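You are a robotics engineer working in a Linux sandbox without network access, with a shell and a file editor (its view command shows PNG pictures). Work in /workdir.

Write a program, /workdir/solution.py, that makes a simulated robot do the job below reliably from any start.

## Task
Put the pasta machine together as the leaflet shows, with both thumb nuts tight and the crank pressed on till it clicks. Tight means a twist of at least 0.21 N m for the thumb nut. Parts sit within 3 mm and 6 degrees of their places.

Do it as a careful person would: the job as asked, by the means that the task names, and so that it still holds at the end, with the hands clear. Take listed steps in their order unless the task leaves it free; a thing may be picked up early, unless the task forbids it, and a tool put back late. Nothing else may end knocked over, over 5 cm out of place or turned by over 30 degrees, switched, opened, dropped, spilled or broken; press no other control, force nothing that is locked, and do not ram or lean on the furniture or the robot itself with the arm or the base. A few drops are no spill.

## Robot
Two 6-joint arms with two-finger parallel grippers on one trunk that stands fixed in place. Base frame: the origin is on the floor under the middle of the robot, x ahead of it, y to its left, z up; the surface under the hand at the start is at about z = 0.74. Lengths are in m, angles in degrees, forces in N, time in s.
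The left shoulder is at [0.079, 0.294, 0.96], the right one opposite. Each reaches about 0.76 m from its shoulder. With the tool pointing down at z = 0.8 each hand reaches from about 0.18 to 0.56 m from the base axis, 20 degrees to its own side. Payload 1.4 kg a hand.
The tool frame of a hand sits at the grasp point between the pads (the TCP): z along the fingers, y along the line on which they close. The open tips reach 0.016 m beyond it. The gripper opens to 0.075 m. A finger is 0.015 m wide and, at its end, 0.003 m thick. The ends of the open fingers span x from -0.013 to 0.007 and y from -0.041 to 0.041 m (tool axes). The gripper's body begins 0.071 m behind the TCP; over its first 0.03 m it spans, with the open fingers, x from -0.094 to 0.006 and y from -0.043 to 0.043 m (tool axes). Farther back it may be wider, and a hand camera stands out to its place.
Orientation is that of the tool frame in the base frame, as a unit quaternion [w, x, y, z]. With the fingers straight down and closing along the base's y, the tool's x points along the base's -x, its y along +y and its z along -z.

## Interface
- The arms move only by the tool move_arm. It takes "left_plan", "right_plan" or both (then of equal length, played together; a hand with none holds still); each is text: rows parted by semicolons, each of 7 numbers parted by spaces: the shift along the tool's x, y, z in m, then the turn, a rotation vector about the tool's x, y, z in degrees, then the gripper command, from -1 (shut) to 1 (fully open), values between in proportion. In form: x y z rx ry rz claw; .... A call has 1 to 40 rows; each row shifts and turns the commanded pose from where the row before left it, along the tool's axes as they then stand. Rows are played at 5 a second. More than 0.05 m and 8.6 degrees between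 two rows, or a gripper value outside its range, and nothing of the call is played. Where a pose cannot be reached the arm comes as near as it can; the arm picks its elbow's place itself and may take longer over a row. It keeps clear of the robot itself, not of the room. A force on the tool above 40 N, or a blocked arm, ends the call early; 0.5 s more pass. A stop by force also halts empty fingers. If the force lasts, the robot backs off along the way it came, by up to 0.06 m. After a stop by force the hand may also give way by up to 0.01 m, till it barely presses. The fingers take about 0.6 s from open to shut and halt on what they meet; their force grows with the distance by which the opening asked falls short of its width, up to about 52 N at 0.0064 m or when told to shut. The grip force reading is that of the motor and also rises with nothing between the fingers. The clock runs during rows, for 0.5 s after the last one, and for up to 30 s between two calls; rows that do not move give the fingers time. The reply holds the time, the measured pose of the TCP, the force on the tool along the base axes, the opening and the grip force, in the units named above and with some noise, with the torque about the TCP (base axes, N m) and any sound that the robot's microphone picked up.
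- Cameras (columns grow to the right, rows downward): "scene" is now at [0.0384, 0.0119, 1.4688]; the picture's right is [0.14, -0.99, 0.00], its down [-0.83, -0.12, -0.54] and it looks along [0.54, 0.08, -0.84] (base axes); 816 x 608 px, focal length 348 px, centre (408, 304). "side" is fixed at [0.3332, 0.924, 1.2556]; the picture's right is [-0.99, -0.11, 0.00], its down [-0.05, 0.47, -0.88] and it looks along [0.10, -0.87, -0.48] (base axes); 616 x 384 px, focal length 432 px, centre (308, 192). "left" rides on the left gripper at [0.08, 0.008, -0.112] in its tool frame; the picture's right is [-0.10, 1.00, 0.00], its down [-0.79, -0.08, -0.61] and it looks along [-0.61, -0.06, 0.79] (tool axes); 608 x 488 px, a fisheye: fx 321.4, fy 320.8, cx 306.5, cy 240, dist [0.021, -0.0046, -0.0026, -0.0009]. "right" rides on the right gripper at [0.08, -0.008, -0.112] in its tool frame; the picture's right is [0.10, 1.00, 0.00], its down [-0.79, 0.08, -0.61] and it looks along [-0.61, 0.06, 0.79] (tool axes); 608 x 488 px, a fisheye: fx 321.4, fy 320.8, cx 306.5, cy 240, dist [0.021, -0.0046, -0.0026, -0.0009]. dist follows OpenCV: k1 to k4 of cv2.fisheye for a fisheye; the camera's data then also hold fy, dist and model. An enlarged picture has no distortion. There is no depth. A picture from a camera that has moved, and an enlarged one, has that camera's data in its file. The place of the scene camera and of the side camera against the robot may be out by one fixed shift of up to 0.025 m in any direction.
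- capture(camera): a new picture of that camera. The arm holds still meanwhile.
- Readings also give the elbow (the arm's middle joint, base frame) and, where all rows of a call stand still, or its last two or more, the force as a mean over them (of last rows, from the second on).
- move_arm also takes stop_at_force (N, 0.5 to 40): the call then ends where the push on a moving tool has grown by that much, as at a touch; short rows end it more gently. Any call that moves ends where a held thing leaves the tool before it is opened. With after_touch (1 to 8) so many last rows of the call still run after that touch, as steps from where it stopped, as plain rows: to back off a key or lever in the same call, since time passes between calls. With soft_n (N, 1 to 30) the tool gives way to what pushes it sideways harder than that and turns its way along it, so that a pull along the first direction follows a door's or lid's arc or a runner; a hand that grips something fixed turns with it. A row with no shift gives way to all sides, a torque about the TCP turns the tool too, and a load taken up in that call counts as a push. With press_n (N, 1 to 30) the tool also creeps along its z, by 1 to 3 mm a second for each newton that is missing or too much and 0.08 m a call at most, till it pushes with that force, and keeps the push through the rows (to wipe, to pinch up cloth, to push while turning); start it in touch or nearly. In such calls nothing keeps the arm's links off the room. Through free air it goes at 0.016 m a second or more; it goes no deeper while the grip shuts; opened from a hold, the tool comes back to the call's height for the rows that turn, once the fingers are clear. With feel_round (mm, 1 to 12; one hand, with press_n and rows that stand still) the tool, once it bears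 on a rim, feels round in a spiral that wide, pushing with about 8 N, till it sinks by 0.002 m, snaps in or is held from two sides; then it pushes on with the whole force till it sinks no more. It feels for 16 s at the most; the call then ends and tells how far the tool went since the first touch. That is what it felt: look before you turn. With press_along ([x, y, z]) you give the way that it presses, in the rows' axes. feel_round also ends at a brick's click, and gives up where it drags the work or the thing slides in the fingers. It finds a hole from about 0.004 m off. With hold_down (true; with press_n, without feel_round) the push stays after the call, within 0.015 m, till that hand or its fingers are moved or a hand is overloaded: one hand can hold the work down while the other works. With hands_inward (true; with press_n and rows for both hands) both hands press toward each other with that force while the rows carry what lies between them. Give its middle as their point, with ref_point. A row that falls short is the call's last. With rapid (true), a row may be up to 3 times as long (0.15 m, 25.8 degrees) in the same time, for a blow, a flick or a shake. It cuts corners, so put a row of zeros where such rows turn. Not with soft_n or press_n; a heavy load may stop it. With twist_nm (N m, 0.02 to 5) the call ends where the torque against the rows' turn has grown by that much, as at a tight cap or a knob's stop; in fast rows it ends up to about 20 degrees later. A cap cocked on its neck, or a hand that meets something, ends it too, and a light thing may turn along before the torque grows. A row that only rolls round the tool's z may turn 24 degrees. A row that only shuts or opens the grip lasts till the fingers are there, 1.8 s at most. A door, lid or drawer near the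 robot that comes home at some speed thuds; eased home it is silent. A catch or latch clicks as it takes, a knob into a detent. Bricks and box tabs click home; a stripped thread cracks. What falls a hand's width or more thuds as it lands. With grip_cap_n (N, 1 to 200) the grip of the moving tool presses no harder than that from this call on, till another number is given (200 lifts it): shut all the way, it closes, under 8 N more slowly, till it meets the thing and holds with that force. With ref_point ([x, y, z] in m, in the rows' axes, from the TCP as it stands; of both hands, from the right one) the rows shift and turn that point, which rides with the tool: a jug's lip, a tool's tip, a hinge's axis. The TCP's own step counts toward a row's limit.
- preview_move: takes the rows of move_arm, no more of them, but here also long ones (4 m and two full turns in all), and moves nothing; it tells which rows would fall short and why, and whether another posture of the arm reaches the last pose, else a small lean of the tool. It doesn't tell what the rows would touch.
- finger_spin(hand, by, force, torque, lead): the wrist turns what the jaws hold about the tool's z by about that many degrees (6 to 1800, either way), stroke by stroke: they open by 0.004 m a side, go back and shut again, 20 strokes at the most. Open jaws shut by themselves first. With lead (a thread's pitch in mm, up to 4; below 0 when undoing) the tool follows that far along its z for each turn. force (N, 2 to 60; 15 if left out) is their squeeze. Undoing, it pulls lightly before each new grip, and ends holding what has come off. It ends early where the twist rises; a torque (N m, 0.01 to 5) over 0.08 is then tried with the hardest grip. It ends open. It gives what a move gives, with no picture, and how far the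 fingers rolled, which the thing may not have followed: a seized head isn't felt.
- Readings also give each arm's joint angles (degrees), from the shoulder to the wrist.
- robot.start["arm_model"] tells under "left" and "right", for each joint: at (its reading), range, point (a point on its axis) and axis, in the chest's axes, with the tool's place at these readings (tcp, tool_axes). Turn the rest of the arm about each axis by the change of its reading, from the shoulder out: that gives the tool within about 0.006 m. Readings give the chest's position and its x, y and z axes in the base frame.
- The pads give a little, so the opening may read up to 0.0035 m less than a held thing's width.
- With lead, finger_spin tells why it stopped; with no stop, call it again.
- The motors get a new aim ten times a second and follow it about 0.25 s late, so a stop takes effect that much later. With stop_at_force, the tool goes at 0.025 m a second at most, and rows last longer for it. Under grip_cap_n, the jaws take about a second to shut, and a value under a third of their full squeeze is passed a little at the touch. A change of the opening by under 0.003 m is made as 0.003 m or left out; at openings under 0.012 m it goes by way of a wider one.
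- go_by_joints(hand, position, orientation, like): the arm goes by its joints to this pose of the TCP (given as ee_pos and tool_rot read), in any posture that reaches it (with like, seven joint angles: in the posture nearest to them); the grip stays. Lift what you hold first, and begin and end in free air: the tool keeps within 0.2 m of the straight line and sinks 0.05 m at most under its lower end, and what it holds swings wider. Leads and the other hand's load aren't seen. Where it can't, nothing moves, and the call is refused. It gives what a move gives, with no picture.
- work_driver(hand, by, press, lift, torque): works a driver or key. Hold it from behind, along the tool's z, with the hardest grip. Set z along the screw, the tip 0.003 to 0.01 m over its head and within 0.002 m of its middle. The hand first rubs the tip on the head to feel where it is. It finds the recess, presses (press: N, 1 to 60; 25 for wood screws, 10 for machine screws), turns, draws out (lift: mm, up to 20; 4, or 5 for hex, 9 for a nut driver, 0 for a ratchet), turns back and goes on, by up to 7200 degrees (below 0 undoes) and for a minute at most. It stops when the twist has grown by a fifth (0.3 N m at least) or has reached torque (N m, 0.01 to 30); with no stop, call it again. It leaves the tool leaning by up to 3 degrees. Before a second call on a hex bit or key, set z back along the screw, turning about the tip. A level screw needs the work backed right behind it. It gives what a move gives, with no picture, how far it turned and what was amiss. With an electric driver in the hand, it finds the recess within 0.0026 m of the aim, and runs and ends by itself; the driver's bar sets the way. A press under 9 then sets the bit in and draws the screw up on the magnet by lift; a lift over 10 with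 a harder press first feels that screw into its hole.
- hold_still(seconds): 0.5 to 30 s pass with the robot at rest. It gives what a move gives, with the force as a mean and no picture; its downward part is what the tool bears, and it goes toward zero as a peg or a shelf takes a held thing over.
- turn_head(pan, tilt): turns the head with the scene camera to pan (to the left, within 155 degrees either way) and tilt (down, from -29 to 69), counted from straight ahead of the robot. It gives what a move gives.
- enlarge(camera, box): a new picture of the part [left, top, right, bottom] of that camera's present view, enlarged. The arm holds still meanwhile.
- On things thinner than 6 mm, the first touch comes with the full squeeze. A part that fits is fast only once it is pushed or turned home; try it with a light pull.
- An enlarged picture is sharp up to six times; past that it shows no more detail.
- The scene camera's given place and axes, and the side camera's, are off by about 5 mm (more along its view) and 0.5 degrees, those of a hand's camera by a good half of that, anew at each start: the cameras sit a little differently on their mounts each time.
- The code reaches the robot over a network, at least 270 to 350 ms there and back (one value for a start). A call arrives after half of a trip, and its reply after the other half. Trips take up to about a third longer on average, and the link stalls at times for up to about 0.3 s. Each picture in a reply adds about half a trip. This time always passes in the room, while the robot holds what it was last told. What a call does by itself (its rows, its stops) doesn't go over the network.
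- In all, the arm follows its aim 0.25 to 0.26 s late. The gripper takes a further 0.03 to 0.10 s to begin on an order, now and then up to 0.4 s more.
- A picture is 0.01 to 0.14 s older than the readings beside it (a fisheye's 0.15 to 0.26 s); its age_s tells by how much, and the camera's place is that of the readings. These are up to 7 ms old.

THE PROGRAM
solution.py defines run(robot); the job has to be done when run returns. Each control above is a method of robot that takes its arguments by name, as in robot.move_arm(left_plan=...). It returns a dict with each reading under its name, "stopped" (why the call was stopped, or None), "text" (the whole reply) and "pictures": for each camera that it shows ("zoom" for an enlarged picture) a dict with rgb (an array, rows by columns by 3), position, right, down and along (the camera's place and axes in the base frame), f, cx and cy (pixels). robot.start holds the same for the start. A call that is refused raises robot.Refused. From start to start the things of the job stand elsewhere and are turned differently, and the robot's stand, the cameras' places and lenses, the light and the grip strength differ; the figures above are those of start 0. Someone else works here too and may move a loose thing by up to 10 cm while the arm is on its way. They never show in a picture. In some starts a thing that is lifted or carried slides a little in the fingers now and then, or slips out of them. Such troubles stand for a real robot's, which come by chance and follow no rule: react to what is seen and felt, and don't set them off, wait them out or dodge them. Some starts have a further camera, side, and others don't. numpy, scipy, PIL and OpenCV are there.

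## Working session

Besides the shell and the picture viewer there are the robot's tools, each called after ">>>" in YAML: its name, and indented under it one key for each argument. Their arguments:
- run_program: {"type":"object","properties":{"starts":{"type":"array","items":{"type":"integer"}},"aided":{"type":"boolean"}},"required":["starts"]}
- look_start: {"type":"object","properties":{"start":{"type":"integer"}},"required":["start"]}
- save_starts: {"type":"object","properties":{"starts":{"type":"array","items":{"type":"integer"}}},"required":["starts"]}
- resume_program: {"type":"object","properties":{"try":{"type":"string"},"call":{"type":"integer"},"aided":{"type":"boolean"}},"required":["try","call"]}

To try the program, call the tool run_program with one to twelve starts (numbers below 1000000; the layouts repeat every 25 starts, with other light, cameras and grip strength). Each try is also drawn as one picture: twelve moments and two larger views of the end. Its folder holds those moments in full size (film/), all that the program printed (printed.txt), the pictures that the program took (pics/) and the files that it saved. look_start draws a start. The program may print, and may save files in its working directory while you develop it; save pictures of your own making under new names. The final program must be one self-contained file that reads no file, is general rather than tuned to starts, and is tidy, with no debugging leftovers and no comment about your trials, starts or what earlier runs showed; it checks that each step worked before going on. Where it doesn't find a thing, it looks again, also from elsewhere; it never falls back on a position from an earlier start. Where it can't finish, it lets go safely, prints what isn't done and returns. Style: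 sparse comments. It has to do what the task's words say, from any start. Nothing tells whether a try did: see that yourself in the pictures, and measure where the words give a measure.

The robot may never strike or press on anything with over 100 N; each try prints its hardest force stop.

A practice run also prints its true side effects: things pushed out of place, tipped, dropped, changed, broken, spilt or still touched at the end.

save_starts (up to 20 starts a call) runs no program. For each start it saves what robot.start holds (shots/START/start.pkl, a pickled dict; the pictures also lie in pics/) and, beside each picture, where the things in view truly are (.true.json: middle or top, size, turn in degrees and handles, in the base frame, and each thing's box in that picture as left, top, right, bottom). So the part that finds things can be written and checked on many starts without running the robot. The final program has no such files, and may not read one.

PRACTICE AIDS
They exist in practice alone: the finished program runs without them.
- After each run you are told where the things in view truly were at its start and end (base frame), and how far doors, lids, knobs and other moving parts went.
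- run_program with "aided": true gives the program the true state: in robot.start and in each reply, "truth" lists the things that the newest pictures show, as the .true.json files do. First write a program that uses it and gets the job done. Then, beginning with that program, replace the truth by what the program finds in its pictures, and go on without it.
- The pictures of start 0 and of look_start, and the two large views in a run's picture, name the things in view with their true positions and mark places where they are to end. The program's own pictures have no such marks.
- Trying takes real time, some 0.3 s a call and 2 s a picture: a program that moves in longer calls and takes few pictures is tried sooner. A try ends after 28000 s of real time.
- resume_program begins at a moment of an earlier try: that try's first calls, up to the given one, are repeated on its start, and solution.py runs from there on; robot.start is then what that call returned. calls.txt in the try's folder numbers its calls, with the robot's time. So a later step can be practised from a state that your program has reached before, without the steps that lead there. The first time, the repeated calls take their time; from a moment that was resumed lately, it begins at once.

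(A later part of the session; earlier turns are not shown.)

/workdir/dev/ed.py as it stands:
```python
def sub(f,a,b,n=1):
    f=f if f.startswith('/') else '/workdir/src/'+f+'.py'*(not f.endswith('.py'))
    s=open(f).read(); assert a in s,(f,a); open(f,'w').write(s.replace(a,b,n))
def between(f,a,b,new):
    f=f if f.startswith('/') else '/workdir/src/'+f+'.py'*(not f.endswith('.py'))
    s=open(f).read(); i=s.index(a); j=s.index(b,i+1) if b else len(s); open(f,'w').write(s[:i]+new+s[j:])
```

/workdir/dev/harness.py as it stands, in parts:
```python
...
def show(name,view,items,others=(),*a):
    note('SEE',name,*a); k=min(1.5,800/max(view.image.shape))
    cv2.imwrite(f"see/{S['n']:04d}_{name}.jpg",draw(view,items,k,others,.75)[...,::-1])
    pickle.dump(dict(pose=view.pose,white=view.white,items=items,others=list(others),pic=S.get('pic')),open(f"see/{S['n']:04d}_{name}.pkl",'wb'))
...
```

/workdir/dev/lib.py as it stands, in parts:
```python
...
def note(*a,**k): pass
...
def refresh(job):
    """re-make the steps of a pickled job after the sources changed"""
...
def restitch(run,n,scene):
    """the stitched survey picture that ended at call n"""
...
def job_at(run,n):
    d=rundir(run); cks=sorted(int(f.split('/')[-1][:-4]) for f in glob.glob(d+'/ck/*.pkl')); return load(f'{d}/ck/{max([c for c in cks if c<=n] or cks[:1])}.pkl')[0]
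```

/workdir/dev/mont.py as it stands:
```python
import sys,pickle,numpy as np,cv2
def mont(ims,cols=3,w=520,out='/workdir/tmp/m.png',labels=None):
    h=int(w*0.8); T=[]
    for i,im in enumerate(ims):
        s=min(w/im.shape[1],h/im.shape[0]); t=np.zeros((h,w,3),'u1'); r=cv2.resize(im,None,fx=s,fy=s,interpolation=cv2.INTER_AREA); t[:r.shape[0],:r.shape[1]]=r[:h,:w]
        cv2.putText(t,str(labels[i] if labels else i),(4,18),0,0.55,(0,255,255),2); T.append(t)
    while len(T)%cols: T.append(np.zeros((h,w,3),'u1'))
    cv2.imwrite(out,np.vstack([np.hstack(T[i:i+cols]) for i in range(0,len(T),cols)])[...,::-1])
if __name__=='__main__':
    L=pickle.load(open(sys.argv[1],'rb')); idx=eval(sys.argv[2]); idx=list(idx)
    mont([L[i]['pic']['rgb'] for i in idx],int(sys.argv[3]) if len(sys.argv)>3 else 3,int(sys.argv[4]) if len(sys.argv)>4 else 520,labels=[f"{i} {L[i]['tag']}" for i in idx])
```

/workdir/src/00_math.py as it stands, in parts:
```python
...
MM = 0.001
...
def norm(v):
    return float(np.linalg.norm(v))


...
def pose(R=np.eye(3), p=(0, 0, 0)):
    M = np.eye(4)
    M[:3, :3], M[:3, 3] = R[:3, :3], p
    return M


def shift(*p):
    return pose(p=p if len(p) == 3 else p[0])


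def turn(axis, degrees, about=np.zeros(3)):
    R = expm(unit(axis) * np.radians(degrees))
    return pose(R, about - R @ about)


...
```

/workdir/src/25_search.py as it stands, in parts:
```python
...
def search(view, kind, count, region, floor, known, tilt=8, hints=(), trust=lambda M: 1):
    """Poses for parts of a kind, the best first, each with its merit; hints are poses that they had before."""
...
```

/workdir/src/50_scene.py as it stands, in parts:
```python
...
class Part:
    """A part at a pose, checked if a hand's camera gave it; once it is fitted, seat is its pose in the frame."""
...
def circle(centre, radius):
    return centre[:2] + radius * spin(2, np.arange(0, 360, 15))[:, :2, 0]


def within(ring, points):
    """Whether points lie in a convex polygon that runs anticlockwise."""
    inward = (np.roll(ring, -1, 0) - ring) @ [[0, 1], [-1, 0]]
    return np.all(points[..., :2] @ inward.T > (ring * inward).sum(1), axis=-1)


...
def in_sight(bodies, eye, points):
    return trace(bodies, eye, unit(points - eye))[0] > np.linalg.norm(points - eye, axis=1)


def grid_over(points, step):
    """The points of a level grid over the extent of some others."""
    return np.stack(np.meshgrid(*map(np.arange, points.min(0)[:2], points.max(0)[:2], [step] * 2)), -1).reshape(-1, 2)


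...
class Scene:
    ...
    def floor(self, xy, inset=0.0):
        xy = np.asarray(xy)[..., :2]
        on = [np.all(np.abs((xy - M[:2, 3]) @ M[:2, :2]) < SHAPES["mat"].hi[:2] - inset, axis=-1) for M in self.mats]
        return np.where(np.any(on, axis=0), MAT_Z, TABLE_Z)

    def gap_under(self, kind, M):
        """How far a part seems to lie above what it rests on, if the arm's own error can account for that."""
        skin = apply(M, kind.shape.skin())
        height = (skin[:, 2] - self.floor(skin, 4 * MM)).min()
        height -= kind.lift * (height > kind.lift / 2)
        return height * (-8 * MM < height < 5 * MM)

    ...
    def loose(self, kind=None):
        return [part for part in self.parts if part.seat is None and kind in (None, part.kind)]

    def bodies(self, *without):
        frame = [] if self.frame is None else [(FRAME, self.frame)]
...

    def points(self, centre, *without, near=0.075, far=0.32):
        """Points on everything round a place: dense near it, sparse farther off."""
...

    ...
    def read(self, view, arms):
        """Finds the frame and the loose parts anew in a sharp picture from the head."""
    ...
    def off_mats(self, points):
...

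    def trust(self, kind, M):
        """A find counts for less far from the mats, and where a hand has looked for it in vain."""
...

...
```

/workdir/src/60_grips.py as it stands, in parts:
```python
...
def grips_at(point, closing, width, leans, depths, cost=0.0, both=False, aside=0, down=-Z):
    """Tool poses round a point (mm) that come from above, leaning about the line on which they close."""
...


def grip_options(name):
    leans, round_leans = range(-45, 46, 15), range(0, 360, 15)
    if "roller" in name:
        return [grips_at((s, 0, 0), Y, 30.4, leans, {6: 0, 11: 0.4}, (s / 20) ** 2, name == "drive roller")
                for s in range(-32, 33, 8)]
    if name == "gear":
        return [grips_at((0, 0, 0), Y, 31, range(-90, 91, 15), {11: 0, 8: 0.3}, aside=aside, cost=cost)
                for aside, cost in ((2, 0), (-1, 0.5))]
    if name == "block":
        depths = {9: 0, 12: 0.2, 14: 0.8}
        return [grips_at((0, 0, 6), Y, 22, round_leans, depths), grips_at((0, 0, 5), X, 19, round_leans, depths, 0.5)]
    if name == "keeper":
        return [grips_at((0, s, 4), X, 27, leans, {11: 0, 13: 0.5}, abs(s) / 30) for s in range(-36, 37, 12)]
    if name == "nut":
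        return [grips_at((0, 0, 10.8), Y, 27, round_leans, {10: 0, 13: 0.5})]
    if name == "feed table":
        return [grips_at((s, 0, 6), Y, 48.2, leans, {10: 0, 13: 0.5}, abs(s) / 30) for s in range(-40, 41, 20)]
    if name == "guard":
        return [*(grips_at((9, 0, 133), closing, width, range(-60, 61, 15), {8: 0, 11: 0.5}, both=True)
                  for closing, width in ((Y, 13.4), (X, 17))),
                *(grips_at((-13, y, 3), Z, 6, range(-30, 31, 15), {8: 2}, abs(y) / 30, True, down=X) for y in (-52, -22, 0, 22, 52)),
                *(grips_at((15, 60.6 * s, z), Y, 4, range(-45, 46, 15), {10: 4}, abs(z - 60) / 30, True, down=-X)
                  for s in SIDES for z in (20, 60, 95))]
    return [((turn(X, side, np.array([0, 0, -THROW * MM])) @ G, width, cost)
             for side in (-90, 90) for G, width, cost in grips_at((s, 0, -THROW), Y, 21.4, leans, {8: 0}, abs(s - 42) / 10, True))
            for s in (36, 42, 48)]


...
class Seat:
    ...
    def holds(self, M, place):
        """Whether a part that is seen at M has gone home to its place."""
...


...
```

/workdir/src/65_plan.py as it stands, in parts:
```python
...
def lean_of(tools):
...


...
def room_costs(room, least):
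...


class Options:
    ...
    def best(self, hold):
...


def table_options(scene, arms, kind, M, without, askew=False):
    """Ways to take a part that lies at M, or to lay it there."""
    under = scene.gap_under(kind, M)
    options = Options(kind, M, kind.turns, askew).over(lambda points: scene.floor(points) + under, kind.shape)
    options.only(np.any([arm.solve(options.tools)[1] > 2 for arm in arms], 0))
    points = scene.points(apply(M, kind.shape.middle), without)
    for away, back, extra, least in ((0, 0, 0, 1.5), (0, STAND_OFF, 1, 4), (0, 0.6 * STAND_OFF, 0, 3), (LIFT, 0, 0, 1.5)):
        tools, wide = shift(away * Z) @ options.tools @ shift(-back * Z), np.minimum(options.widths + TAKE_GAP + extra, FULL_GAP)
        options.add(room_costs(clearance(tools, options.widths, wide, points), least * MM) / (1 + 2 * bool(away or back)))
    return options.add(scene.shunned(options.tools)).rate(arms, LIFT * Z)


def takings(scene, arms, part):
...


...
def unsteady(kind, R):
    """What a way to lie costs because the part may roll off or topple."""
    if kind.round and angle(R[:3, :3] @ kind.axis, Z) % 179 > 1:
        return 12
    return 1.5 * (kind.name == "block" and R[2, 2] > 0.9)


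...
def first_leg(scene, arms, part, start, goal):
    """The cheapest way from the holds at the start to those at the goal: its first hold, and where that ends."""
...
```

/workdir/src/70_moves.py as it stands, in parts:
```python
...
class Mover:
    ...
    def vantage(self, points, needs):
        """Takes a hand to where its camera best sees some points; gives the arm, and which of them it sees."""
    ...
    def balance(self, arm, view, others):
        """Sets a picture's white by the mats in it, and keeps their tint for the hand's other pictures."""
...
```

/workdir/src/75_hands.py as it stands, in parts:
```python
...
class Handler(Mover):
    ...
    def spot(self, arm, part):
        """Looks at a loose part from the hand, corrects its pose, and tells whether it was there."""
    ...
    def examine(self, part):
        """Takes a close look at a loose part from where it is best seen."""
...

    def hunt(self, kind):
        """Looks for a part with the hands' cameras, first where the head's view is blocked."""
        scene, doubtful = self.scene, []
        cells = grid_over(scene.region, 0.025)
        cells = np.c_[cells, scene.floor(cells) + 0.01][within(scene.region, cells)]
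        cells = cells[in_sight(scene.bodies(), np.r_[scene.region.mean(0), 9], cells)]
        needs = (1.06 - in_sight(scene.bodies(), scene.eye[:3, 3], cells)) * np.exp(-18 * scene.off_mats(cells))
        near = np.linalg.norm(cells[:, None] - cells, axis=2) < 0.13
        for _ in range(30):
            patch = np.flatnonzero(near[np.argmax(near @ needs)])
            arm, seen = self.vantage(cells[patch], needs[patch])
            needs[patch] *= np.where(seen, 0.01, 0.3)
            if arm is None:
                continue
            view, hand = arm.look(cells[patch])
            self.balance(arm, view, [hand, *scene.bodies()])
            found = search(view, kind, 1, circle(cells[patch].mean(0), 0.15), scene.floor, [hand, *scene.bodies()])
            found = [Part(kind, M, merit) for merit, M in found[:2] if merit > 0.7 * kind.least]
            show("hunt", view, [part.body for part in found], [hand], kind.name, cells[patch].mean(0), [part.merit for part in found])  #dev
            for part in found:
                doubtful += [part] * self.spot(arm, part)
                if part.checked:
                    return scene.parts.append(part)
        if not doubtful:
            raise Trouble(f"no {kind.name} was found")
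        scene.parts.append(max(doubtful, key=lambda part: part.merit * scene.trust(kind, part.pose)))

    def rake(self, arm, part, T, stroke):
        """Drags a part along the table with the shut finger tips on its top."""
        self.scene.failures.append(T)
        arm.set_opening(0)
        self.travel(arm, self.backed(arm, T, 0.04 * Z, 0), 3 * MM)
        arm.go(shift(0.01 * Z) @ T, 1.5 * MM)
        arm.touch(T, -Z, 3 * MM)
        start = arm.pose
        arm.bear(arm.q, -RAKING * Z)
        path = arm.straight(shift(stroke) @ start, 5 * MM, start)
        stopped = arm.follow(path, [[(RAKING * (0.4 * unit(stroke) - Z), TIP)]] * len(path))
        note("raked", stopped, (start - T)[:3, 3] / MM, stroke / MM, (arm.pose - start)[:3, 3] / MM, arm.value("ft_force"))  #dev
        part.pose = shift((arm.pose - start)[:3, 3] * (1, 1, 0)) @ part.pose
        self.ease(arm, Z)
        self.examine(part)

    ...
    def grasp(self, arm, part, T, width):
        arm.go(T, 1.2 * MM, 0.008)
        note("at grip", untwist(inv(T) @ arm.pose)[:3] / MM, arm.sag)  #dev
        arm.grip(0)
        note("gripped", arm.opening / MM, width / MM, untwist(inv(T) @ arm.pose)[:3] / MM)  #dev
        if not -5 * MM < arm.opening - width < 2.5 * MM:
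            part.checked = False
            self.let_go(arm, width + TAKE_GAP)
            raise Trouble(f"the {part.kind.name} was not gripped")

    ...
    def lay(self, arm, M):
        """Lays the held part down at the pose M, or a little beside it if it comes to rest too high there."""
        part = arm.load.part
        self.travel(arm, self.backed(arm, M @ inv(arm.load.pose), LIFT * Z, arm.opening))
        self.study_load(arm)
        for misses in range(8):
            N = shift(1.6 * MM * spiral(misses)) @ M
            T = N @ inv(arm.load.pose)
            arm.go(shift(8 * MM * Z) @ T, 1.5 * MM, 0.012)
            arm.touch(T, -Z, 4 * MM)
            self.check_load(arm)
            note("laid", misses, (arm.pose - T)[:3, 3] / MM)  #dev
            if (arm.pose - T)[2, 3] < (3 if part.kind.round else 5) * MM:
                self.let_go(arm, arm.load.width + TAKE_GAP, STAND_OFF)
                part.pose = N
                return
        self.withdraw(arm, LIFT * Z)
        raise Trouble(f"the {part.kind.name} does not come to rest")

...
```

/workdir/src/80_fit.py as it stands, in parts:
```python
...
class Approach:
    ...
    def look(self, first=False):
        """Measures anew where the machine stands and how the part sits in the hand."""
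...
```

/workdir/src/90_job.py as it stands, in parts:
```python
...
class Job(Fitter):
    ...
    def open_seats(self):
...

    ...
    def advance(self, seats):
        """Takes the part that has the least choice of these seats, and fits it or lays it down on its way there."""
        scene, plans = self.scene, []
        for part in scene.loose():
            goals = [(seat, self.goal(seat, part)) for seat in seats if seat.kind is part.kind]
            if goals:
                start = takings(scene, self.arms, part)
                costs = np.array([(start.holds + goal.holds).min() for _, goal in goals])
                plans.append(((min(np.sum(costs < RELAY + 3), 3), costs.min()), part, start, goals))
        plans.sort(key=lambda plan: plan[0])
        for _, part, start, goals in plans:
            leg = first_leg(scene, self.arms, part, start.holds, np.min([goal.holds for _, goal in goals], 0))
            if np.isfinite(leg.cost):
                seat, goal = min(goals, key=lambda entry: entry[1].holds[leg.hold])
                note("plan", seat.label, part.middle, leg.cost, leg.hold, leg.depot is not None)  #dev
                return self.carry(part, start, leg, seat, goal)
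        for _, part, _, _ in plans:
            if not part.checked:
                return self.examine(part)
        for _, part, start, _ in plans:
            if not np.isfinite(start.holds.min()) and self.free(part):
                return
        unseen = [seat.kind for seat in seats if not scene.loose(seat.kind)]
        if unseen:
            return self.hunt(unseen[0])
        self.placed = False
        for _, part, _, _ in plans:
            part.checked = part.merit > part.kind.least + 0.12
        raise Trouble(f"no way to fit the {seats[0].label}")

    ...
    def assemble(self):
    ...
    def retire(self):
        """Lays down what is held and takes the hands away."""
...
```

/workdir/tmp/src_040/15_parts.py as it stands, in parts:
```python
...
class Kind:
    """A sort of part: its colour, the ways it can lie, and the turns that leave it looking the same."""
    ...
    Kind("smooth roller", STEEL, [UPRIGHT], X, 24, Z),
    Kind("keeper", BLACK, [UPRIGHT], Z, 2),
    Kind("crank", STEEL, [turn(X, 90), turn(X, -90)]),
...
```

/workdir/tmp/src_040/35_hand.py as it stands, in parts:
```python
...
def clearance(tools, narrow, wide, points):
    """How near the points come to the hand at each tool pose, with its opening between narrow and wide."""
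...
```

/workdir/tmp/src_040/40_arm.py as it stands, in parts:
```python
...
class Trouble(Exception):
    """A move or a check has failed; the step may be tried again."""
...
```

```bash
cd /workdir; cat > /tmp/a.py <<'E'
import glob,re,collections,numpy as np
D=collections.defaultdict(list)
for f in glob.glob('/workdir/runs/04[01]_start*/log.txt'):
    L=open(f).read().split('\n'); last=None
    for l in L:
        m=re.match(r'\d+ SEE spot (.*?) ([\d.e-]+) ([\d.e-]+) \[',l)
        if m: last=(m[1],float(m[2]))
        if ' lifted ' in l and last: D[last[0]].append(last[1]); last=None
for k,v in D.items(): print(k,len(v),np.round(np.sort(v)[:10],2),np.round(np.percentile(v,[25,50,75]),2))
E
./py /tmp/a.py; grep -c hunt runs/04[01]*/log.txt; cat src/40_arm.py
```

```text
drive roller 16 [0.25 0.37 0.38 0.38 0.39 0.41 0.42 0.44 0.44 0.44] [0.39 0.44 0.48]
grooved roller 32 [0.36 0.4  0.41 0.41 0.41 0.42 0.43 0.43 0.43 0.44] [0.43 0.46 0.49]
gear 64 [0.35 0.36 0.36 0.36 0.37 0.37 0.38 0.39 0.4  0.41] [0.45 0.5  0.53]
smooth roller 16 [0.22 0.22 0.26 0.28 0.3  0.31 0.34 0.34 0.38 0.38] [0.3  0.36 0.42]
block 72 [0.4  0.45 0.48 0.51 0.51 0.53 0.54 0.56 0.56 0.57] [0.6  0.72 0.79]
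keeper 31 [0.28 0.32 0.37 0.42 0.45 0.47 0.49 0.5  0.51 0.53] [0.5  0.58 0.7 ]
nut 23 [0.37 0.38 0.42 0.44 0.46 0.51 0.52 0.55 0.58 0.59] [0.52 0.6  0.64]
guard 30 [0.35 0.46 0.49 0.49 0.5  0.52 0.52 0.54 0.55 0.55] [0.54 0.6  0.67]
feed table 10 [0.52 0.76 0.76 0.85 0.86 0.87 0.89 0.89 0.89 0.93] [0.78 0.86 0.89]
crank 12 [0.29 0.3  0.3  0.36 0.37 0.37 0.38 0.42 0.43 0.44] [0.34 0.38 0.43]
runs/040_start50/log.txt:0
runs/040_start51/log.txt:1
runs/040_start54/log.txt:0
runs/040_start55/log.txt:0
runs/040_start63/log.txt:216
runs/040_start68/log.txt:0
runs/040_start71/log.txt:0
runs/040_start73/log.txt:0
runs/041_start78/log.txt:0
runs/041_start79/log.txt:0
runs/041_start82/log.txt:0
runs/041_start88/log.txt:28
runs/041_start91/log.txt:0
runs/041_start93/log.txt:2
runs/041_start94/log.txt:145
runs/041_start98/log.txt:0
# ---------------------------------------------------------------- moving and looking

class Trouble(Exception):
    """A move or a check has failed; the step may be tried again."""


class Link:
    def __init__(self, robot):
        self.robot, self.reading, self.clicks = robot, dict(robot.start), 0

    def call(self, control, **arguments):
        try:
            reply = getattr(self.robot, control)(**arguments)
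        except self.robot.Refused as refusal:
            raise Trouble(f"{control} was refused: {refusal}") from refusal
        self.clicks += any(sound in str(reply.get("heard")) for sound in ("snap", "click"))
        self.reading.update({key: value for key, value in reply.items() if key != "pictures"})
        return reply

    def picture(self, camera, box=None):
        if box is None:
            return self.call("capture", camera=camera)["pictures"][camera]
        return self.call("enlarge", camera=camera, box=[int(v) for v in box])["pictures"]["zoom"]


class Arm(Linkage):
    """An arm with its calibration: a shift of the base, joint offsets, and the camera's seat on the hand."""

    SPREAD = np.r_[[0.012] * 3, [1.5] * 3, [4] * 3, [0.0025] * 3, [0.006] * 3]
    PLAY, STICK = 0.15, 0.2

    def __init__(self, link, name):
        super().__init__(link.robot.start, name)
        self.link, self.name = link, name
        self.errors, self.calibrated = np.zeros(15), False
        self.read = self.reading()
        self.command, self.sag, self.way, self.slack = self.read.copy(), np.zeros(6), np.zeros(6), 0.0
        self.lens = View(link.robot.start["pictures"][name])
        self.mount = inv(self.forward(self.read)) @ self.lens.pose
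        self.tints, self.claw, self.load = [], 1.0, None

    def value(self, key):
        return np.array(self.link.reading[f"{self.name}_{key}"])

    def reading(self):
        """The joint angles, sharpened by the tool's pose, which is read more finely."""
        q = self.from_listed(self.value("joint angles"))
        T = pose(Rotation.from_quat(np.roll(self.value("tool_rot"), -1)).as_matrix(), self.value("ee_pos"))
        back, weights = inv(self.forward(q)), np.repeat([1e4, 1e3], 3)
        J = np.array([untwist(back @ A) * weights / 0.01 for A in self.forward(q + 0.01 * np.eye(6))]).T
        return q + np.linalg.solve(J.T @ J + np.eye(6) / 0.04 ** 2, J.T @ (untwist(back @ T) * weights))

    def update(self):
        before, self.read = self.read, self.reading()
        self.slack = float(np.clip(self.slack - (self.read - before)[0], -self.PLAY, self.PLAY))

    @property
    def q(self):
        return self.read + self.slack * np.eye(6)[0]

    @property
    def opening(self):
        return float(self.value("finger_gap"))

    def tool_at(self, q, errors=None):
        errors = self.errors if errors is None else errors
        return shift(errors[:3]) @ self.forward(q + errors[3:9])

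    def camera_at(self, q, errors=None):
        errors = self.errors if errors is None else errors
        return self.tool_at(q, errors) @ self.mount @ twist(errors[9:])

    @property
    def pose(self):
        return self.tool_at(self.q)

    def bodies(self, q=None):
        q = self.q if q is None else q
        return [*zip(LINKS, self.chain(q)), (Shape(hand_shape(self.opening).solids + CAMERA), self.tool_at(q))]

    def room(self, q, bodies):
        """Roughly how far the forearm and the hand keep from some bodies in each posture."""
        frames = [*self.chain(q), self.tool_at(q)]
        return np.min([shape.distance((inv(M) @ frames[i] @ np.r_[centre, 1])[:, :3]) - radius for shape, M in bodies
                       for i, centre, radius in (*BULGES, *((-1, *ball) for ball in BALLS))], 0)

    def solve(self, T):
        q, margin = self.inverse(shift(-self.errors[:3]) @ T)
        q = q - self.errors[3:9]
        return q, np.where(margin > -90, self.margin(q), -90)

    def rows(self, commands):
        """The rows that lead through commanded joint angles, each with the angles at its end."""
        last = self.command
        for q in np.clip(commands, self.low + 0.2, self.high - 0.2):
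            for n in itertools.count(1):
                between = np.linspace(last, q, n + 1)
                poses = self.forward(between)
                steps = np.array([untwist(inv(A) @ B) for A, B in zip(poses, poses[1:])])
                steps[:, 3:] = np.degrees(steps[:, 3:])
                if np.all(np.linalg.norm(steps.reshape(-1, 2, 3), axis=2) < (0.045, 8.3)):
                    break
            yield from zip((" ".join(f"{v:.6f}" for v in (*step, self.claw)) for step in steps), between[1:])
            last = q

    def play(self, commands, **settings):
        """Plays commanded joint angles, and tells why that was cut short, if it was."""
        rows = list(self.rows(commands))
        for first in range(0, len(rows), 40):
            texts, aims = zip(*rows[first:first + 40])
            give = self.command - self.read
            reply = self.link.call("move_arm", **{f"{self.name}_plan": "; ".join(texts)}, **settings)
            self.update()
            self.command = aims[-1]
            track(self)  #dev
            stopped = reply["stopped"] or next((key for key in reply if "out of reach" in key), None)
            if stopped:
                self.command = self.read + (self.sag + self.bearing(self.read) if reply["stopped"] else give)
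                self.way = np.zeros(6)
                return stopped
        return None

    def follow(self, path, forces=None):
        """Takes the joints along a path, leading each by its sag, its friction, and the forces to exert on the way."""
        commands, last = [], self.q
        for q, exerted in zip(path, forces or itertools.repeat(())):
            self.way = np.where(np.abs(q - last) > 0.06, np.sign(q - last), self.way)
            commands.append(q + self.sag + self.lead() + self.bearing(q, exerted))
            last = q
        return self.play(commands)

    def bearing(self, q, forces=()):
        if self.load:
            kind = self.load.part.kind
            forces = [*forces, (WEIGHTS[kind.name] * Z, apply(self.load.pose, kind.shape.middle))]
        return sum(self.deflection(q, force, point) for force, point in forces)

    def lead(self):
        return self.way * (self.STICK + self.PLAY * np.eye(6)[0])

    def twist(self):
        """The torque about the roll joint, by how far it trails its command."""
        return float(((self.command - self.read - self.sag - self.lead()) * self.STIFFNESS)[5])

    def joints(self, poses):
        q, margin = self.solve(np.asarray(poses))
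        if np.min(margin) < 0.5:
            raise Trouble(f"out of the {self.name} arm's reach")
        return q

    def straight(self, T, step=0.02, start=None):
        """Joint angles along the straight way to a pose."""
        start = self.pose if start is None else start
        distance, degrees = gap(start, T)
        n = int(max(distance / step, degrees / 7)) + 1
        return self.joints([blend(start, T, (i + 1) / n) for i in range(n)])

    def run(self, path, within=2 * MM, tries=3):
        """Follows a path through free air and corrects the end by the readings."""
        drift = self.sag - np.clip(self.sag, -0.7, 0.7)
        self.sag, self.command = self.sag - drift, self.command - drift
        goal, sag, before = path[-1], self.sag, np.inf
        for _ in range(tries):
            stopped = self.follow(path)
            distance, degrees = gap(self.pose, self.tool_at(goal))
            if stopped or (min(distance, before) > within + 6 * MM and distance > 0.7 * before):
                self.sag = sag
                self.follow([self.q])
                raise Trouble(f"the {self.name} arm was stopped: {stopped or 'something is in its way'}")
            miss, before, path = goal - self.q, distance, [goal]
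            self.sag = self.sag + miss * np.where(np.abs(miss) > 0.3, 0.9, 0.7) / max(np.abs(miss).max() / 4, 1)
            if distance < within and degrees < 0.6 + 300 * within:
                return

    def go(self, T, within=2 * MM, step=0.02, tries=3):
        self.run(self.straight(T, step), within, tries)

    def bear(self, q, force, rows=2):
        """Pushes with the finger tips from a posture."""
        return self.follow([q] * rows, [[(force, TIP)]] * rows)

    def touch(self, T, direction, beyond, step=0.004):
        """Moves to a pose at which something should be met, and aims a little beyond it."""
        return self.follow(self.straight(shift(direction * beyond) @ T, step))

    def set_opening(self, opening):
        self.claw = float(np.clip(2 * opening / FULL_GAP - 1, -1, 1))

    def openings(self):
        """The least and the greatest opening on the way to the one asked for."""
        return sorted([self.opening, self.opening if self.load else (self.claw + 1) / 2 * FULL_GAP])

    def grip(self, opening, newtons=200):
        self.set_opening(opening)
        self.play([self.command], grip_cap_n=newtons)

    def look(self, points=None):
        """A picture from the hand, enlarged round some points, and the hand as it stands in it."""
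        box = None
        if points is not None:
            pixels = self.lens.placed(self.camera_at(self.q)).pixels(points)
            size = np.array(self.lens.image.shape[1::-1])
            middle = np.clip((pixels.min(0) + pixels.max(0)) / 2, 70, size - 70)
            half = np.clip(np.ptp(pixels, axis=0) / 2 + 8, 55, 190)
            box = [*np.maximum(middle - half, 0), *np.minimum(middle + half, size)]
        picture = self.link.picture(self.name, box)
        self.update()
        view = View(picture, 95 * np.median(self.tints, 0), True)
        return view.placed(self.camera_at(self.q)), (hand_shape(self.opening), self.pose)

    def calibrate(self, sights, shape, F):
        """Fits the errors to sights of a shape at pose F: joint angles with its pose as the camera saw it."""
        def residuals(scaled):
            rows = [scaled]
            for q, seen in sights:
                M = self.camera_at(q, scaled * self.SPREAD) @ seen
                rows += [(apply(M, shape.middle) - apply(F, shape.middle)) / (0.8 * MM), logm(M @ inv(F)) / 0.003]
            return np.concatenate(rows)

        best = least_squares(residuals, self.errors / self.SPREAD, loss="soft_l1", f_scale=2.5)
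        self.errors = best.x * self.SPREAD
        return best.fun[15:].reshape(-1, 6)
```

```bash
cd /workdir; cp -r src tmp/src041; cat > /tmp/e.py <<'E'
from ed import *
sub('15_parts','Kind("keeper", BLACK, [UPRIGHT], Z, 2)','Kind("keeper", BLACK, [UPRIGHT, turn(Y, 90), turn(X, 180), turn(X, 90)], Z, 2)')
sub('60_grips','''        return [grips_at((0, s, 4), X, 27, leans, {11: 0, 13: 0.5}, abs(s) / 30) for s in range(-36, 37, 12)]
''','''        return [*(grips_at((0, s, 4), X, 27, leans, {11: 0, 13: 0.5}, abs(s) / 30, down=down)
                  for s in range(-36, 37, 12) for down in (-Z, Z)),
                *(grips_at((12, s, 3), Z, 14, leans, {6: 0, 10: 0.5}, abs(s) / 30, True, down=-X) for s in range(-36, 37, 18))]
''')
sub('65_plan','''    return 1.5 * (kind.name == "block" and R[2, 2] > 0.9)
''','''    return 1.5 * (kind.name == "block" and R[2, 2] > 0.9) + 6 * (kind.name == "keeper" and abs(R[2, 1]) > 0.9)
''')
sub('65_plan','''    for away, back, extra, least in ((0, 0, 0, 1.5), (0, STAND_OFF, 1, 4), (0, 0.6 * STAND_OFF, 0, 3), (LIFT, 0, 0, 1.5)):
        tools, wide = shift(away * Z) @ options.tools @ shift(-back * Z), np.minimum(options.widths + TAKE_GAP + extra, FULL_GAP)
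        options.add(room_costs(clearance(tools, options.widths, wide, points), least * MM) / (1 + 2 * bool(away or back)))
''','''    for away, back, extra, least in ((0, 0, 0, 1.5), (0, 1, 1, 4), (0, 0.6, 0, 3), (0.35, 0, 0, 1.5), (1, 0, 0, 1.5)):
        tools = shift(away * LIFT * Z) @ options.tools @ shift(-back * STAND_OFF * Z)
        room = clearance(tools, options.widths, np.minimum(options.widths + TAKE_GAP + extra, FULL_GAP), points)
        options.add(np.minimum(room_costs(room, least * MM) / (1 + 3 * bool(away or back)), 3 if away == 1 else np.inf))
''')
sub('50_scene','height -= kind.lift * (height > kind.lift / 2)','height -= kind.lift * (height > kind.lift - 4.5 * MM)')
sub('75_hands','(3 if part.kind.round else 5) * MM','(3 if part.kind.round else 5 + misses) * MM')
sub('90_job','''            part.checked = part.merit > part.kind.least + 0.12
''','''            part.checked = False
''')
between('75_hands','    def hunt(self, kind):','    def rake(self','''    def scan(self, arm, kind, points):
        """The parts of a kind that a hand's camera shows round some points; unclear ones get a look from elsewhere."""
        scene = self.scene
        view, hand = arm.look(points)
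        self.balance(arm, view, [hand, *scene.bodies()])
        found = search(view, kind, 1, circle(points.mean(0), 0.15), scene.floor, [hand, *scene.bodies()])
        found = [Part(kind, M, merit) for merit, M in found[:2] if merit > 0.7 * kind.least]
        show("hunt", view, [part.body for part in found], [hand], kind.name, points.mean(0), [part.merit for part in found])  #dev
        for part in [part for part in found if self.spot(arm, part)]:
            first = part.merit
            with suppress(Trouble):
                if first < kind.least + 0.3:
                    self.examine(part)
                part.merit += (first - part.merit) / 3
                yield part

    def hunt(self, kind):
        """Looks for a part with the hands' cameras, first where the head's view is blocked."""
        scene, doubtful = self.scene, []
        cells = grid_over(scene.region, 0.025)
        cells = np.c_[cells, scene.floor(cells) + 0.01][within(scene.region, cells)]
        cells = cells[in_sight(scene.bodies(), np.r_[scene.region.mean(0), 9], cells)]
        needs = (1.06 - in_sight(scene.bodies(), scene.eye[:3, 3], cells)) * np.exp(-18 * scene.off_mats(cells))
        near = np.linalg.norm(cells[:, None] - cells, axis=2) < 0.13
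        for _ in range(30):
            patch, arm, seen = np.flatnonzero(near[np.argmax(near @ needs)]), None, False
            with suppress(Trouble):
                arm, seen = self.vantage(cells[patch], needs[patch])
            needs[patch] *= np.where(seen, 0.01, 0.3)
            for part in self.scan(arm, kind, cells[patch]) if arm else ():
                if part.merit > kind.least + 0.14:
                    return scene.parts.append(part)
                doubtful.append(part)
        if not doubtful:
            raise Trouble(f"no {kind.name} was found")
        scene.parts.append(max(doubtful, key=lambda part: part.merit * scene.trust(kind, part.pose)))

''')
E
./py /tmp/e.py; cat dev/ed.py; head -20 src/00_math.py; grep -n "def scan" -B3 -A3 src/75_hands.py; grep -n "def rake" -B4 src/75_hands.py
```

```text
def sub(f,a,b,n=1):
    f=f if f.startswith('/') else '/workdir/src/'+f+'.py'*(not f.endswith('.py'))
    s=open(f).read(); assert a in s,(f,a); open(f,'w').write(s.replace(a,b,n))
def between(f,a,b,new):
    f=f if f.startswith('/') else '/workdir/src/'+f+'.py'*(not f.endswith('.py'))
    s=open(f).read(); i=s.index(a); j=s.index(b,i+1) if b else len(s); open(f,'w').write(s[:i]+new+s[j:])
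"""Assembles the pasta machine: rollers, gears, blocks, keepers, nuts, feed table, guard, crank."""
import copy
import itertools
from collections import namedtuple
from functools import partial

import cv2
import numpy as np
from scipy.optimize import least_squares
from scipy.sparse import coo_matrix, csgraph
from scipy.spatial import cKDTree
from scipy.spatial.transform import Rotation

MM = 0.001
X, Y, Z = np.eye(3)
CUBE = np.array(list(itertools.product((-1, 1), repeat=3)))
TABLE_Z = 0.74
MAT_Z = 0.749


53-            raise Trouble(f"the {part.kind.name} is not where it was seen")
54-        part.checked = True
55-
56:    def scan(self, arm, kind, points):
57-        """The parts of a kind that a hand's camera shows round some points; unclear ones get a look from elsewhere."""
58-        scene = self.scene
59-        view, hand = arm.look(points)
89-        if not doubtful:
90-            raise Trouble(f"no {kind.name} was found")
91-        scene.parts.append(max(doubtful, key=lambda part: part.merit * scene.trust(kind, part.pose)))
92-
93:    def rake(self, arm, part, T, stroke):
```

```bash
cd /workdir; cat > /tmp/e.py <<'E'
from ed import *
sub('00_math','from functools import partial','from contextlib import suppress\nfrom functools import partial')
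E
./py /tmp/e.py; cat > /tmp/a.py <<'E'
from lib import *
import lib
print({k:len(g.costs) for k,g in GRIPS.items()})
job=job_at('041_start94',551); refresh(job); sc=job.scene
print([(p.kind.name,np.round(p.middle,3)) for p in sc.loose()])
t=time.time(); v=restitch('041_start94',565,sc); 
arms=[b for a in job.arms for b in a.bodies()]
sc.read(v,[]); print(time.time()-t)
print([(p.kind.name,np.round(p.middle,3),round(p.merit,2),np.round(p.pose[2,:3],2)) for p in sc.loose()])
for p in sc.loose(KINDS['keeper']):
    st=takings(sc,job.arms,p); seats=[s for s in job.open_seats()[0]]
    goal=np.min([job.goal(s,p).holds for s in seats],0); t=time.time()
    leg=first_leg(sc,job.arms,p,st.holds,goal); print(st.holds.min(),goal.min(),leg.cost,leg.hold,time.time()-t)
    if leg.depot: k=leg.depot.best(leg.hold); print(leg.depot.parts[k],lean_of(leg.depot.tools[k]),lean_of(st.tools[st.best(leg.hold)]))
E
grep -n -E "^5[45][0-9] |^56[0-9] " runs/041_start94/log.txt | cut -c1-170; ./py /tmp/a.py
```

```text
441:541 SEE spot keeper 0.55 0.63 [9.04 4.94 0.75] 1.09
442:547 at grip [-0.53 -1.18 -2.01] [-0.16 0.08 0.60 -0.22 -0.30 -0.30]
443:548 gripped 25.90 27.00 [-0.35 -1.57 -1.71]
444:550 lifted 27.00 [-0.00 -0.27 0.08 -0.02 -0.39 -0.29] [-4.30 5.60 -0.60]
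445:551 SEE held keeper 0.15 [2.67 -1.99 -2.49] [1.14 -1.60 -1.23] 1.00 1
446:551 MARK taken t=1039 real=1370 cpu=232
447:551 shortfall 0
448:551 way left 1 28.12 1 30.00 30.00 5.00 1
449:553 SETBACK the left arm was stopped: stopped in row 1 (left hand): the held thing left the tool; the commanded pose is now the measured one
450:553 SETBACK the keeper has slipped out of the hand
451:553 way left 1 29.00 1 42.07 42.07 5.00 1
452:561 SURVEY [468.99 126.59] -93.57 guar0.63 feed1.01 keep0.18 cran0.46 nut0.65 nut0.39
453:561 plan gear side keeper [0.49 -0.08 0.76] 4.78 (0 86) False
454:561 way left 1 42.07 1 29.00 29.00 4.85 1
455:565 SEE spot keeper 0.31 0.49 [11.76 0.77 4.78] 7.70
456:565 SETBACK the keeper lies otherwise than planned for
457:565 way left 1 29.00 1 42.07 42.07 5.00 1
{'guard': 185, 'grooved roller': 119, 'feed table': 70, 'keeper': 336, 'drive roller': 235, 'smooth roller': 119, 'block': 144, 'gear': 52, 'crank': 60, 'nut': 48}
[('guard', array([ 0.692, -0.274,  0.818])), ('feed table', array([ 0.542, -0.193,  0.763])), ('keeper', array([ 0.491, -0.055,  0.784])), ('crank', array([ 0.541, -0.304,  0.76 ])), ('nut', array([ 0.407, -0.25 ,  0.758])), ('nut', array([0.44 , 0.288, 0.754]))]Traceback (most recent call last):
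  File "/tmp/a.py", line 6, in <module>
    t=time.time(); v=restitch('041_start94',565,sc);
                     ~~~~~~~~^^^^^^^^^^^^^^^^^^^^^^
  File "/workdir/dev/lib.py", line 106, in restitch
    return View(stitch(Lk(),corners),scene.white).placed(scene.eye)
                ~~~~~~^^^^^^^^^^^^^^
  File "/workdir/src/50_scene.py", line 48, in stitch
    picture = link.picture("scene")
  File "/workdir/dev/lib.py", line 104, in picture
    def picture(s,*a): s.i+=1; return pic(d,s.i)
                                      ~~~^^^^^^^
  File "/workdir/dev/lib.py", line 65, in pic
    d=load(f'{rundir(run)}/raw/{n}.pkl'); d['rgb']=cv2.imdecode(d['rgb'],1); return d
  File "/workdir/dev/lib.py", line 7, in load
    def load(p): return pickle.load(open(p,'rb'))
                                    ~~~~^^^^^^^^
FileNotFoundError: [Errno 2] No such file or directory: '/workdir/runs/041_start94/raw/564.pkl'
```

```bash
cd /workdir; sed -i "s/565,sc/561,sc/" /tmp/a.py; sed -i "s/^t=time.time(); v=/sc.parts=[p for p in sc.parts if not(p.kind.name=='keeper' and p.seat is None)]; job.arms[0].load=None\nt=time.time(); v=/" /tmp/a.py; ./py /tmp/a.py
```

```text
{'guard': 185, 'grooved roller': 119, 'feed table': 70, 'keeper': 336, 'drive roller': 235, 'smooth roller': 119, 'block': 144, 'gear': 52, 'crank': 60, 'nut': 48}
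[('guard', array([ 0.692, -0.274,  0.818])), ('feed table', array([ 0.542, -0.193,  0.763])), ('keeper', array([ 0.491, -0.055,  0.784])), ('crank', array([ 0.541, -0.304,  0.76 ])), ('nut', array([ 0.407, -0.25 ,  0.758])), ('nut', array([0.44 , 0.288, 0.754]))]
9.197776317596436
[('guard', array([ 0.692, -0.274,  0.818]), np.float64(0.63), array([-0.01, -0.  ,  1.  ])), ('feed table', array([ 0.542, -0.193,  0.763]), np.float64(1.01), array([ 0.07, -0.14,  0.99])), ('keeper', array([ 0.486, -0.071,  0.754]), np.float64(0.49), array([-1.  , -0.01,  0.01])), ('crank', array([ 0.541, -0.304,  0.76 ]), np.float64(0.46), array([-0.,  1.,  0.])), ('nut', array([ 0.407, -0.25 ,  0.758]), np.float64(0.65), array([0.01, 0.  , 1.  ])), ('nut', array([0.44 , 0.288, 0.754]), np.float64(0.39), array([-0.,  1.,  0.]))]
0.15384945238756284 0.1406249999997188 33.78107178187321 (np.int64(0), np.int64(276)) 2.74061918258667
[[-1.     -0.      0.      0.4813]
 [ 0.     -0.     -1.      0.4251]
 [ 0.     -1.      0.      0.8018]
 [ 0.      0.      0.      1.    ]] 59.99999999984999 30.686839875517464
```

```bash
cd /workdir; cat dev/build.py dev/harness.py; cat solution.py | tail -20; ls runs/041_start88/ck | sort -n | tr '\n' ' '
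```

```text
import glob,sys,re
def source():
    s='\n\n'.join(open(f).read().rstrip('\n')+'\n' for f in sorted(glob.glob('/workdir/src/*.py')))
    return ''.join(l for l in s.splitlines(True) if not l.rstrip().endswith('#dev'))
if __name__=='__main__':
    if len(sys.argv)>1:   # dev build: python3 dev/build.py "main expr or file" [resume try] [call]
        main=open(sys.argv[1]).read() if sys.argv[1].endswith('.py') else 'def main(job): '+sys.argv[1]
        res=tuple(sys.argv[2:4]) or None
        open('/workdir/solution.py','w').write(f"import sys; sys.path.insert(0,'/workdir/dev')\nimport harness\nMAIN={main!r}\ndef run(robot): harness.run(robot,MAIN,{res!r})\n")
    else: open('/workdir/solution.py','w').write(source())
import os; os.environ.setdefault('OPENBLAS_NUM_THREADS','1'); os.environ.setdefault('OMP_NUM_THREADS','1')
import lib, traceback, resource
from lib import *
cv2.setNumThreads(1)
S=dict(n=0,t=0,k=0); T0=time.time()
def fmt(x):
    if isinstance(x,(float,np.floating)): return f'{x:.4g}' if abs(x)<.1 else f'{x:.2f}'
    if isinstance(x,np.ndarray): return '['+' '.join(f'{v:.2f}' if isinstance(v,(float,np.floating)) else str(v) for v in x.ravel())+']'
    if isinstance(x,(tuple,list)): return '('+' '.join(map(fmt,x))+')'
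    return str(x)
def note(*a): LOG.write(f"{S['n']} "+' '.join(map(fmt,a))+'\n'); LOG.flush()
def show(name,view,items,others=(),*a):
    note('SEE',name,*a); k=min(1.5,800/max(view.image.shape))
    cv2.imwrite(f"see/{S['n']:04d}_{name}.jpg",draw(view,items,k,others,.75)[...,::-1])
    pickle.dump(dict(pose=view.pose,white=view.white,items=items,others=list(others),pic=S.get('pic')),open(f"see/{S['n']:04d}_{name}.pkl",'wb'))
def show_survey(sc,v):
    note('SURVEY',sc.frame[:2,3]*1e3,heading(sc.frame[:3,0]),*[f'{p.kind.name[:4]}{p.merit:.2f}' for p in sc.loose()])
    im=draw(v,[p.body for p in sc.parts]+[(FRAME,sc.frame)],.75,sc.fixtures,.75); cv2.imwrite(f"see/{S['n']:04d}_survey.jpg",im[...,::-1])
def mark(job,label='',**k):
    note('MARK',label,f"t={S['t']:.0f} real={time.time()-T0:.0f} cpu={time.process_time():.0f}"); pickle.dump((job,k),open(f"ck/{S['n']}.pkl",'wb'))
def track(a):
    with open('track.pkl','ab') as f: pickle.dump(dict(n=S['n'],t=S['t'],name=a.name,cmd=a.command.copy(),read=a.read.copy(),q=a.q,pose=a.pose,sag=a.sag.copy(),w=np.r_[a.value('ft_force'),a.value('ft_torque')],gap=a.opening,grip=float(a.value('finger_force'))),f)
lib.track=track
lib.note,lib.show,lib.show_survey,lib.mark=note,show,show_survey,mark
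class Counting:
    def __init__(s,rb): s.rb=rb; s.start=rb.start; s.Refused=rb.Refused
    def __getattr__(s,name):
        f=getattr(s.rb,name)
        def g(**k):
            S['n']+=1
            try: r=f(**k)
            except s.rb.Refused as e: note('REFUSED',name,e); raise
            S['t']=r.get('time',S['t']); S['r']=r
            if r.get('pictures') and name in('capture','enlarge'):
                p=dict(list(r['pictures'].values())[0]); p['rgb']=cv2.imencode('.png',p['rgb'],[cv2.IMWRITE_PNG_COMPRESSION,1])[1]; pickle.dump(p,open(f"raw/{S['n']}.pkl",'wb')); S['pic']=S['n']
            RAW.write(f"{S['n']} {name} { {a:(b if not isinstance(b,str) else b.count(';')+1) for a,b in k.items()} } | "+' '.join(f'{a}={r[a]}' for a in r if a not in KNOWN and r[a] is not None)+'\n'); RAW.flush()
            return r
        return g
KNOWN={'text','pictures','arm_model','truth','chest position','chest axes','head pan, tilt'}|{f'{h}_{k}' for h in('left','right') for k in('ee_pos','tool_rot','ft_force','ft_torque','finger_gap','finger_force','joint angles','elbow')}
def run(robot,main,resume):
    global LOG,RAW
    for d in('see','ck','raw'): os.makedirs(d,exist_ok=True)
    LOG=open('log.txt','w'); RAW=open('raw.txt','w'); rb=Counting(robot); copyreg.pickle(Counting,lambda c:(int,(0,))); extra={}
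    if resume:
        S['n']=int(resume[1]); job,extra=load(f'/workdir/runs/{resume[0]}/ck/{resume[1]}.pkl'); job.link.robot=rb; job.__class__=getattr(lib,'Job',lib.Handler)
    else: job=getattr(lib,'Job',lib.Handler)(rb)
    g=dict(vars(lib)); g.update(extra); g['S']=S; exec(main,g)
    try: g['main'](job)
    except Exception: note(traceback.format_exc()); print(traceback.format_exc()[-700:])
    (note if os.path.exists(f"ck/{S['n']}.pkl") else mark)(*(() if os.path.exists(f"ck/{S['n']}.pkl") else (job,)),'end'); note('mem',resource.getrusage(resource.RUSAGE_SELF).ru_maxrss//1024)
import sys; sys.path.insert(0,'/workdir/dev')
import harness
MAIN="def main(job): job.assemble(); job.retire(); note('UNDONE',[s.label for st in job.open_seats() for s in st])"
def run(robot): harness.run(robot,MAIN,None)
36.pkl 61.pkl 77.pkl 92.pkl 103.pkl 111.pkl 123.pkl 132.pkl 142.pkl 153.pkl 160.pkl 166.pkl 174.pkl 185.pkl 193.pkl 203.pkl 213.pkl 219.pkl 282.pkl 291.pkl 299.pkl 307.pkl 316.pkl 326.pkl 334.pkl 342.pkl 350.pkl 357.pkl 365.pkl 375.pkl 382.pkl 391.pkl 398.pkl 405.pkl 413.pkl 421.pkl 430.pkl 438.pkl 678.pkl 
```

```bash
cd /workdir; cat > dev/m94.py <<'E'
def main(job):
    refresh(job)
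    job.steps=job.steps[:6]
    job.assemble(); job.retire(); note('UNDONE',[s.label for st in job.open_seats() for s in st])
E
python3 dev/build.py dev/m94.py 041_start94 551; (cd dev; nohup python3 fakesim.py "[13,19,0,1,24,18]" "job.assemble(); job.retire()" > ../tmp/fake.out 2>&1 &)
```

```text
(no output)
```

>>> resume_program:
  try: "041_start94"
  call: 551

```text
start 94: the program ran to its end; ended at 1263 s after 100 calls; force stops 0; side effects: none; picture: runs/042_start94/film.png
truly, at the start (base frame, m): pasta machine frame middle [0.558, 0.144, 0.823], turned 174.0 degrees; drive roller middle [0.511, 0.435, 0.769], turned 2.0 degrees; smooth roller middle [0.573, 0.444, 0.769], turned 2.0 degrees; grooved roller middle [0.635, 0.446, 0.769], turned 2.0 degrees; grooved roller middle [0.696, 0.448, 0.769], turned 2.0 degrees; gear middle [0.429, 0.543, 0.764], turned 2.0 degrees; gear middle [0.431, 0.491, 0.764], turned 2.0 degrees; gear middle [0.433, 0.439, 0.764], turned 2.0 degrees; gear middle [0.435, 0.387, 0.764], turned 2.0 degrees; bearing block middle [0.438, -0.193, 0.763], turned -39.0 degrees; bearing block middle [0.456, -0.044, 0.754], turned 147.0 degrees; bearing block middle [0.52, -0.098, 0.763], turned -21.0 degrees; bearing block middle [0.472, -0.292, 0.763], turned 11.0 degrees; keeper bar middle [0.702, -0.077, 0.754], turned -149.0 degrees; keeper bar middle [0.679, -0.195, 0.756], turned -90.0 degrees; feed table middle [0.551, -0.192, 0.762], turned 154.0 degrees
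truly, at the end (base frame, m): pasta machine frame middle [0.477, 0.127, 0.823], turned -94.0 degrees; drive roller middle [0.493, 0.104, 0.82], turned -4.0 degrees; smooth roller middle [0.493, 0.11, 0.851], turned -4.0 degrees; grooved roller middle [0.421, 0.115, 0.82], turned 176.0 degrees; grooved roller middle [0.422, 0.115, 0.851], turned 176.0 degrees; gear middle [0.498, 0.192, 0.85], turned -5.0 degrees; gear middle [0.499, 0.19, 0.82], turned -4.0 degrees; gear middle [0.427, 0.195, 0.85], turned 176.0 degrees; gear middle [0.426, 0.195, 0.82], turned -4.0 degrees; bearing block middle [0.489, 0.046, 0.872], turned -94.0 degrees; bearing block middle [0.498, 0.177, 0.872], turned 86.0 degrees; bearing block middle [0.425, 0.181, 0.872], turned -94.0 degrees; bearing block middle [0.417, 0.05, 0.872], turned 86.0 degrees; keeper bar middle [0.462, 0.179, 0.889], turned 86.0 degrees; keeper bar middle [0.452, 0.048, 0.889], turned -94.0 degrees; feed table middle [0.551, -0.192, 0.762], turned 154.0 degrees
Setback: the left arm was stopped: stopped in row 1 (left hand): the held thing left the tool; the commanded pose is now the measured one.
Setback: the keeper has slipped out of the hand.
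Setback: the keeper lies otherwise than planned for.
Setback: the keeper lies otherwise than planned for.
```

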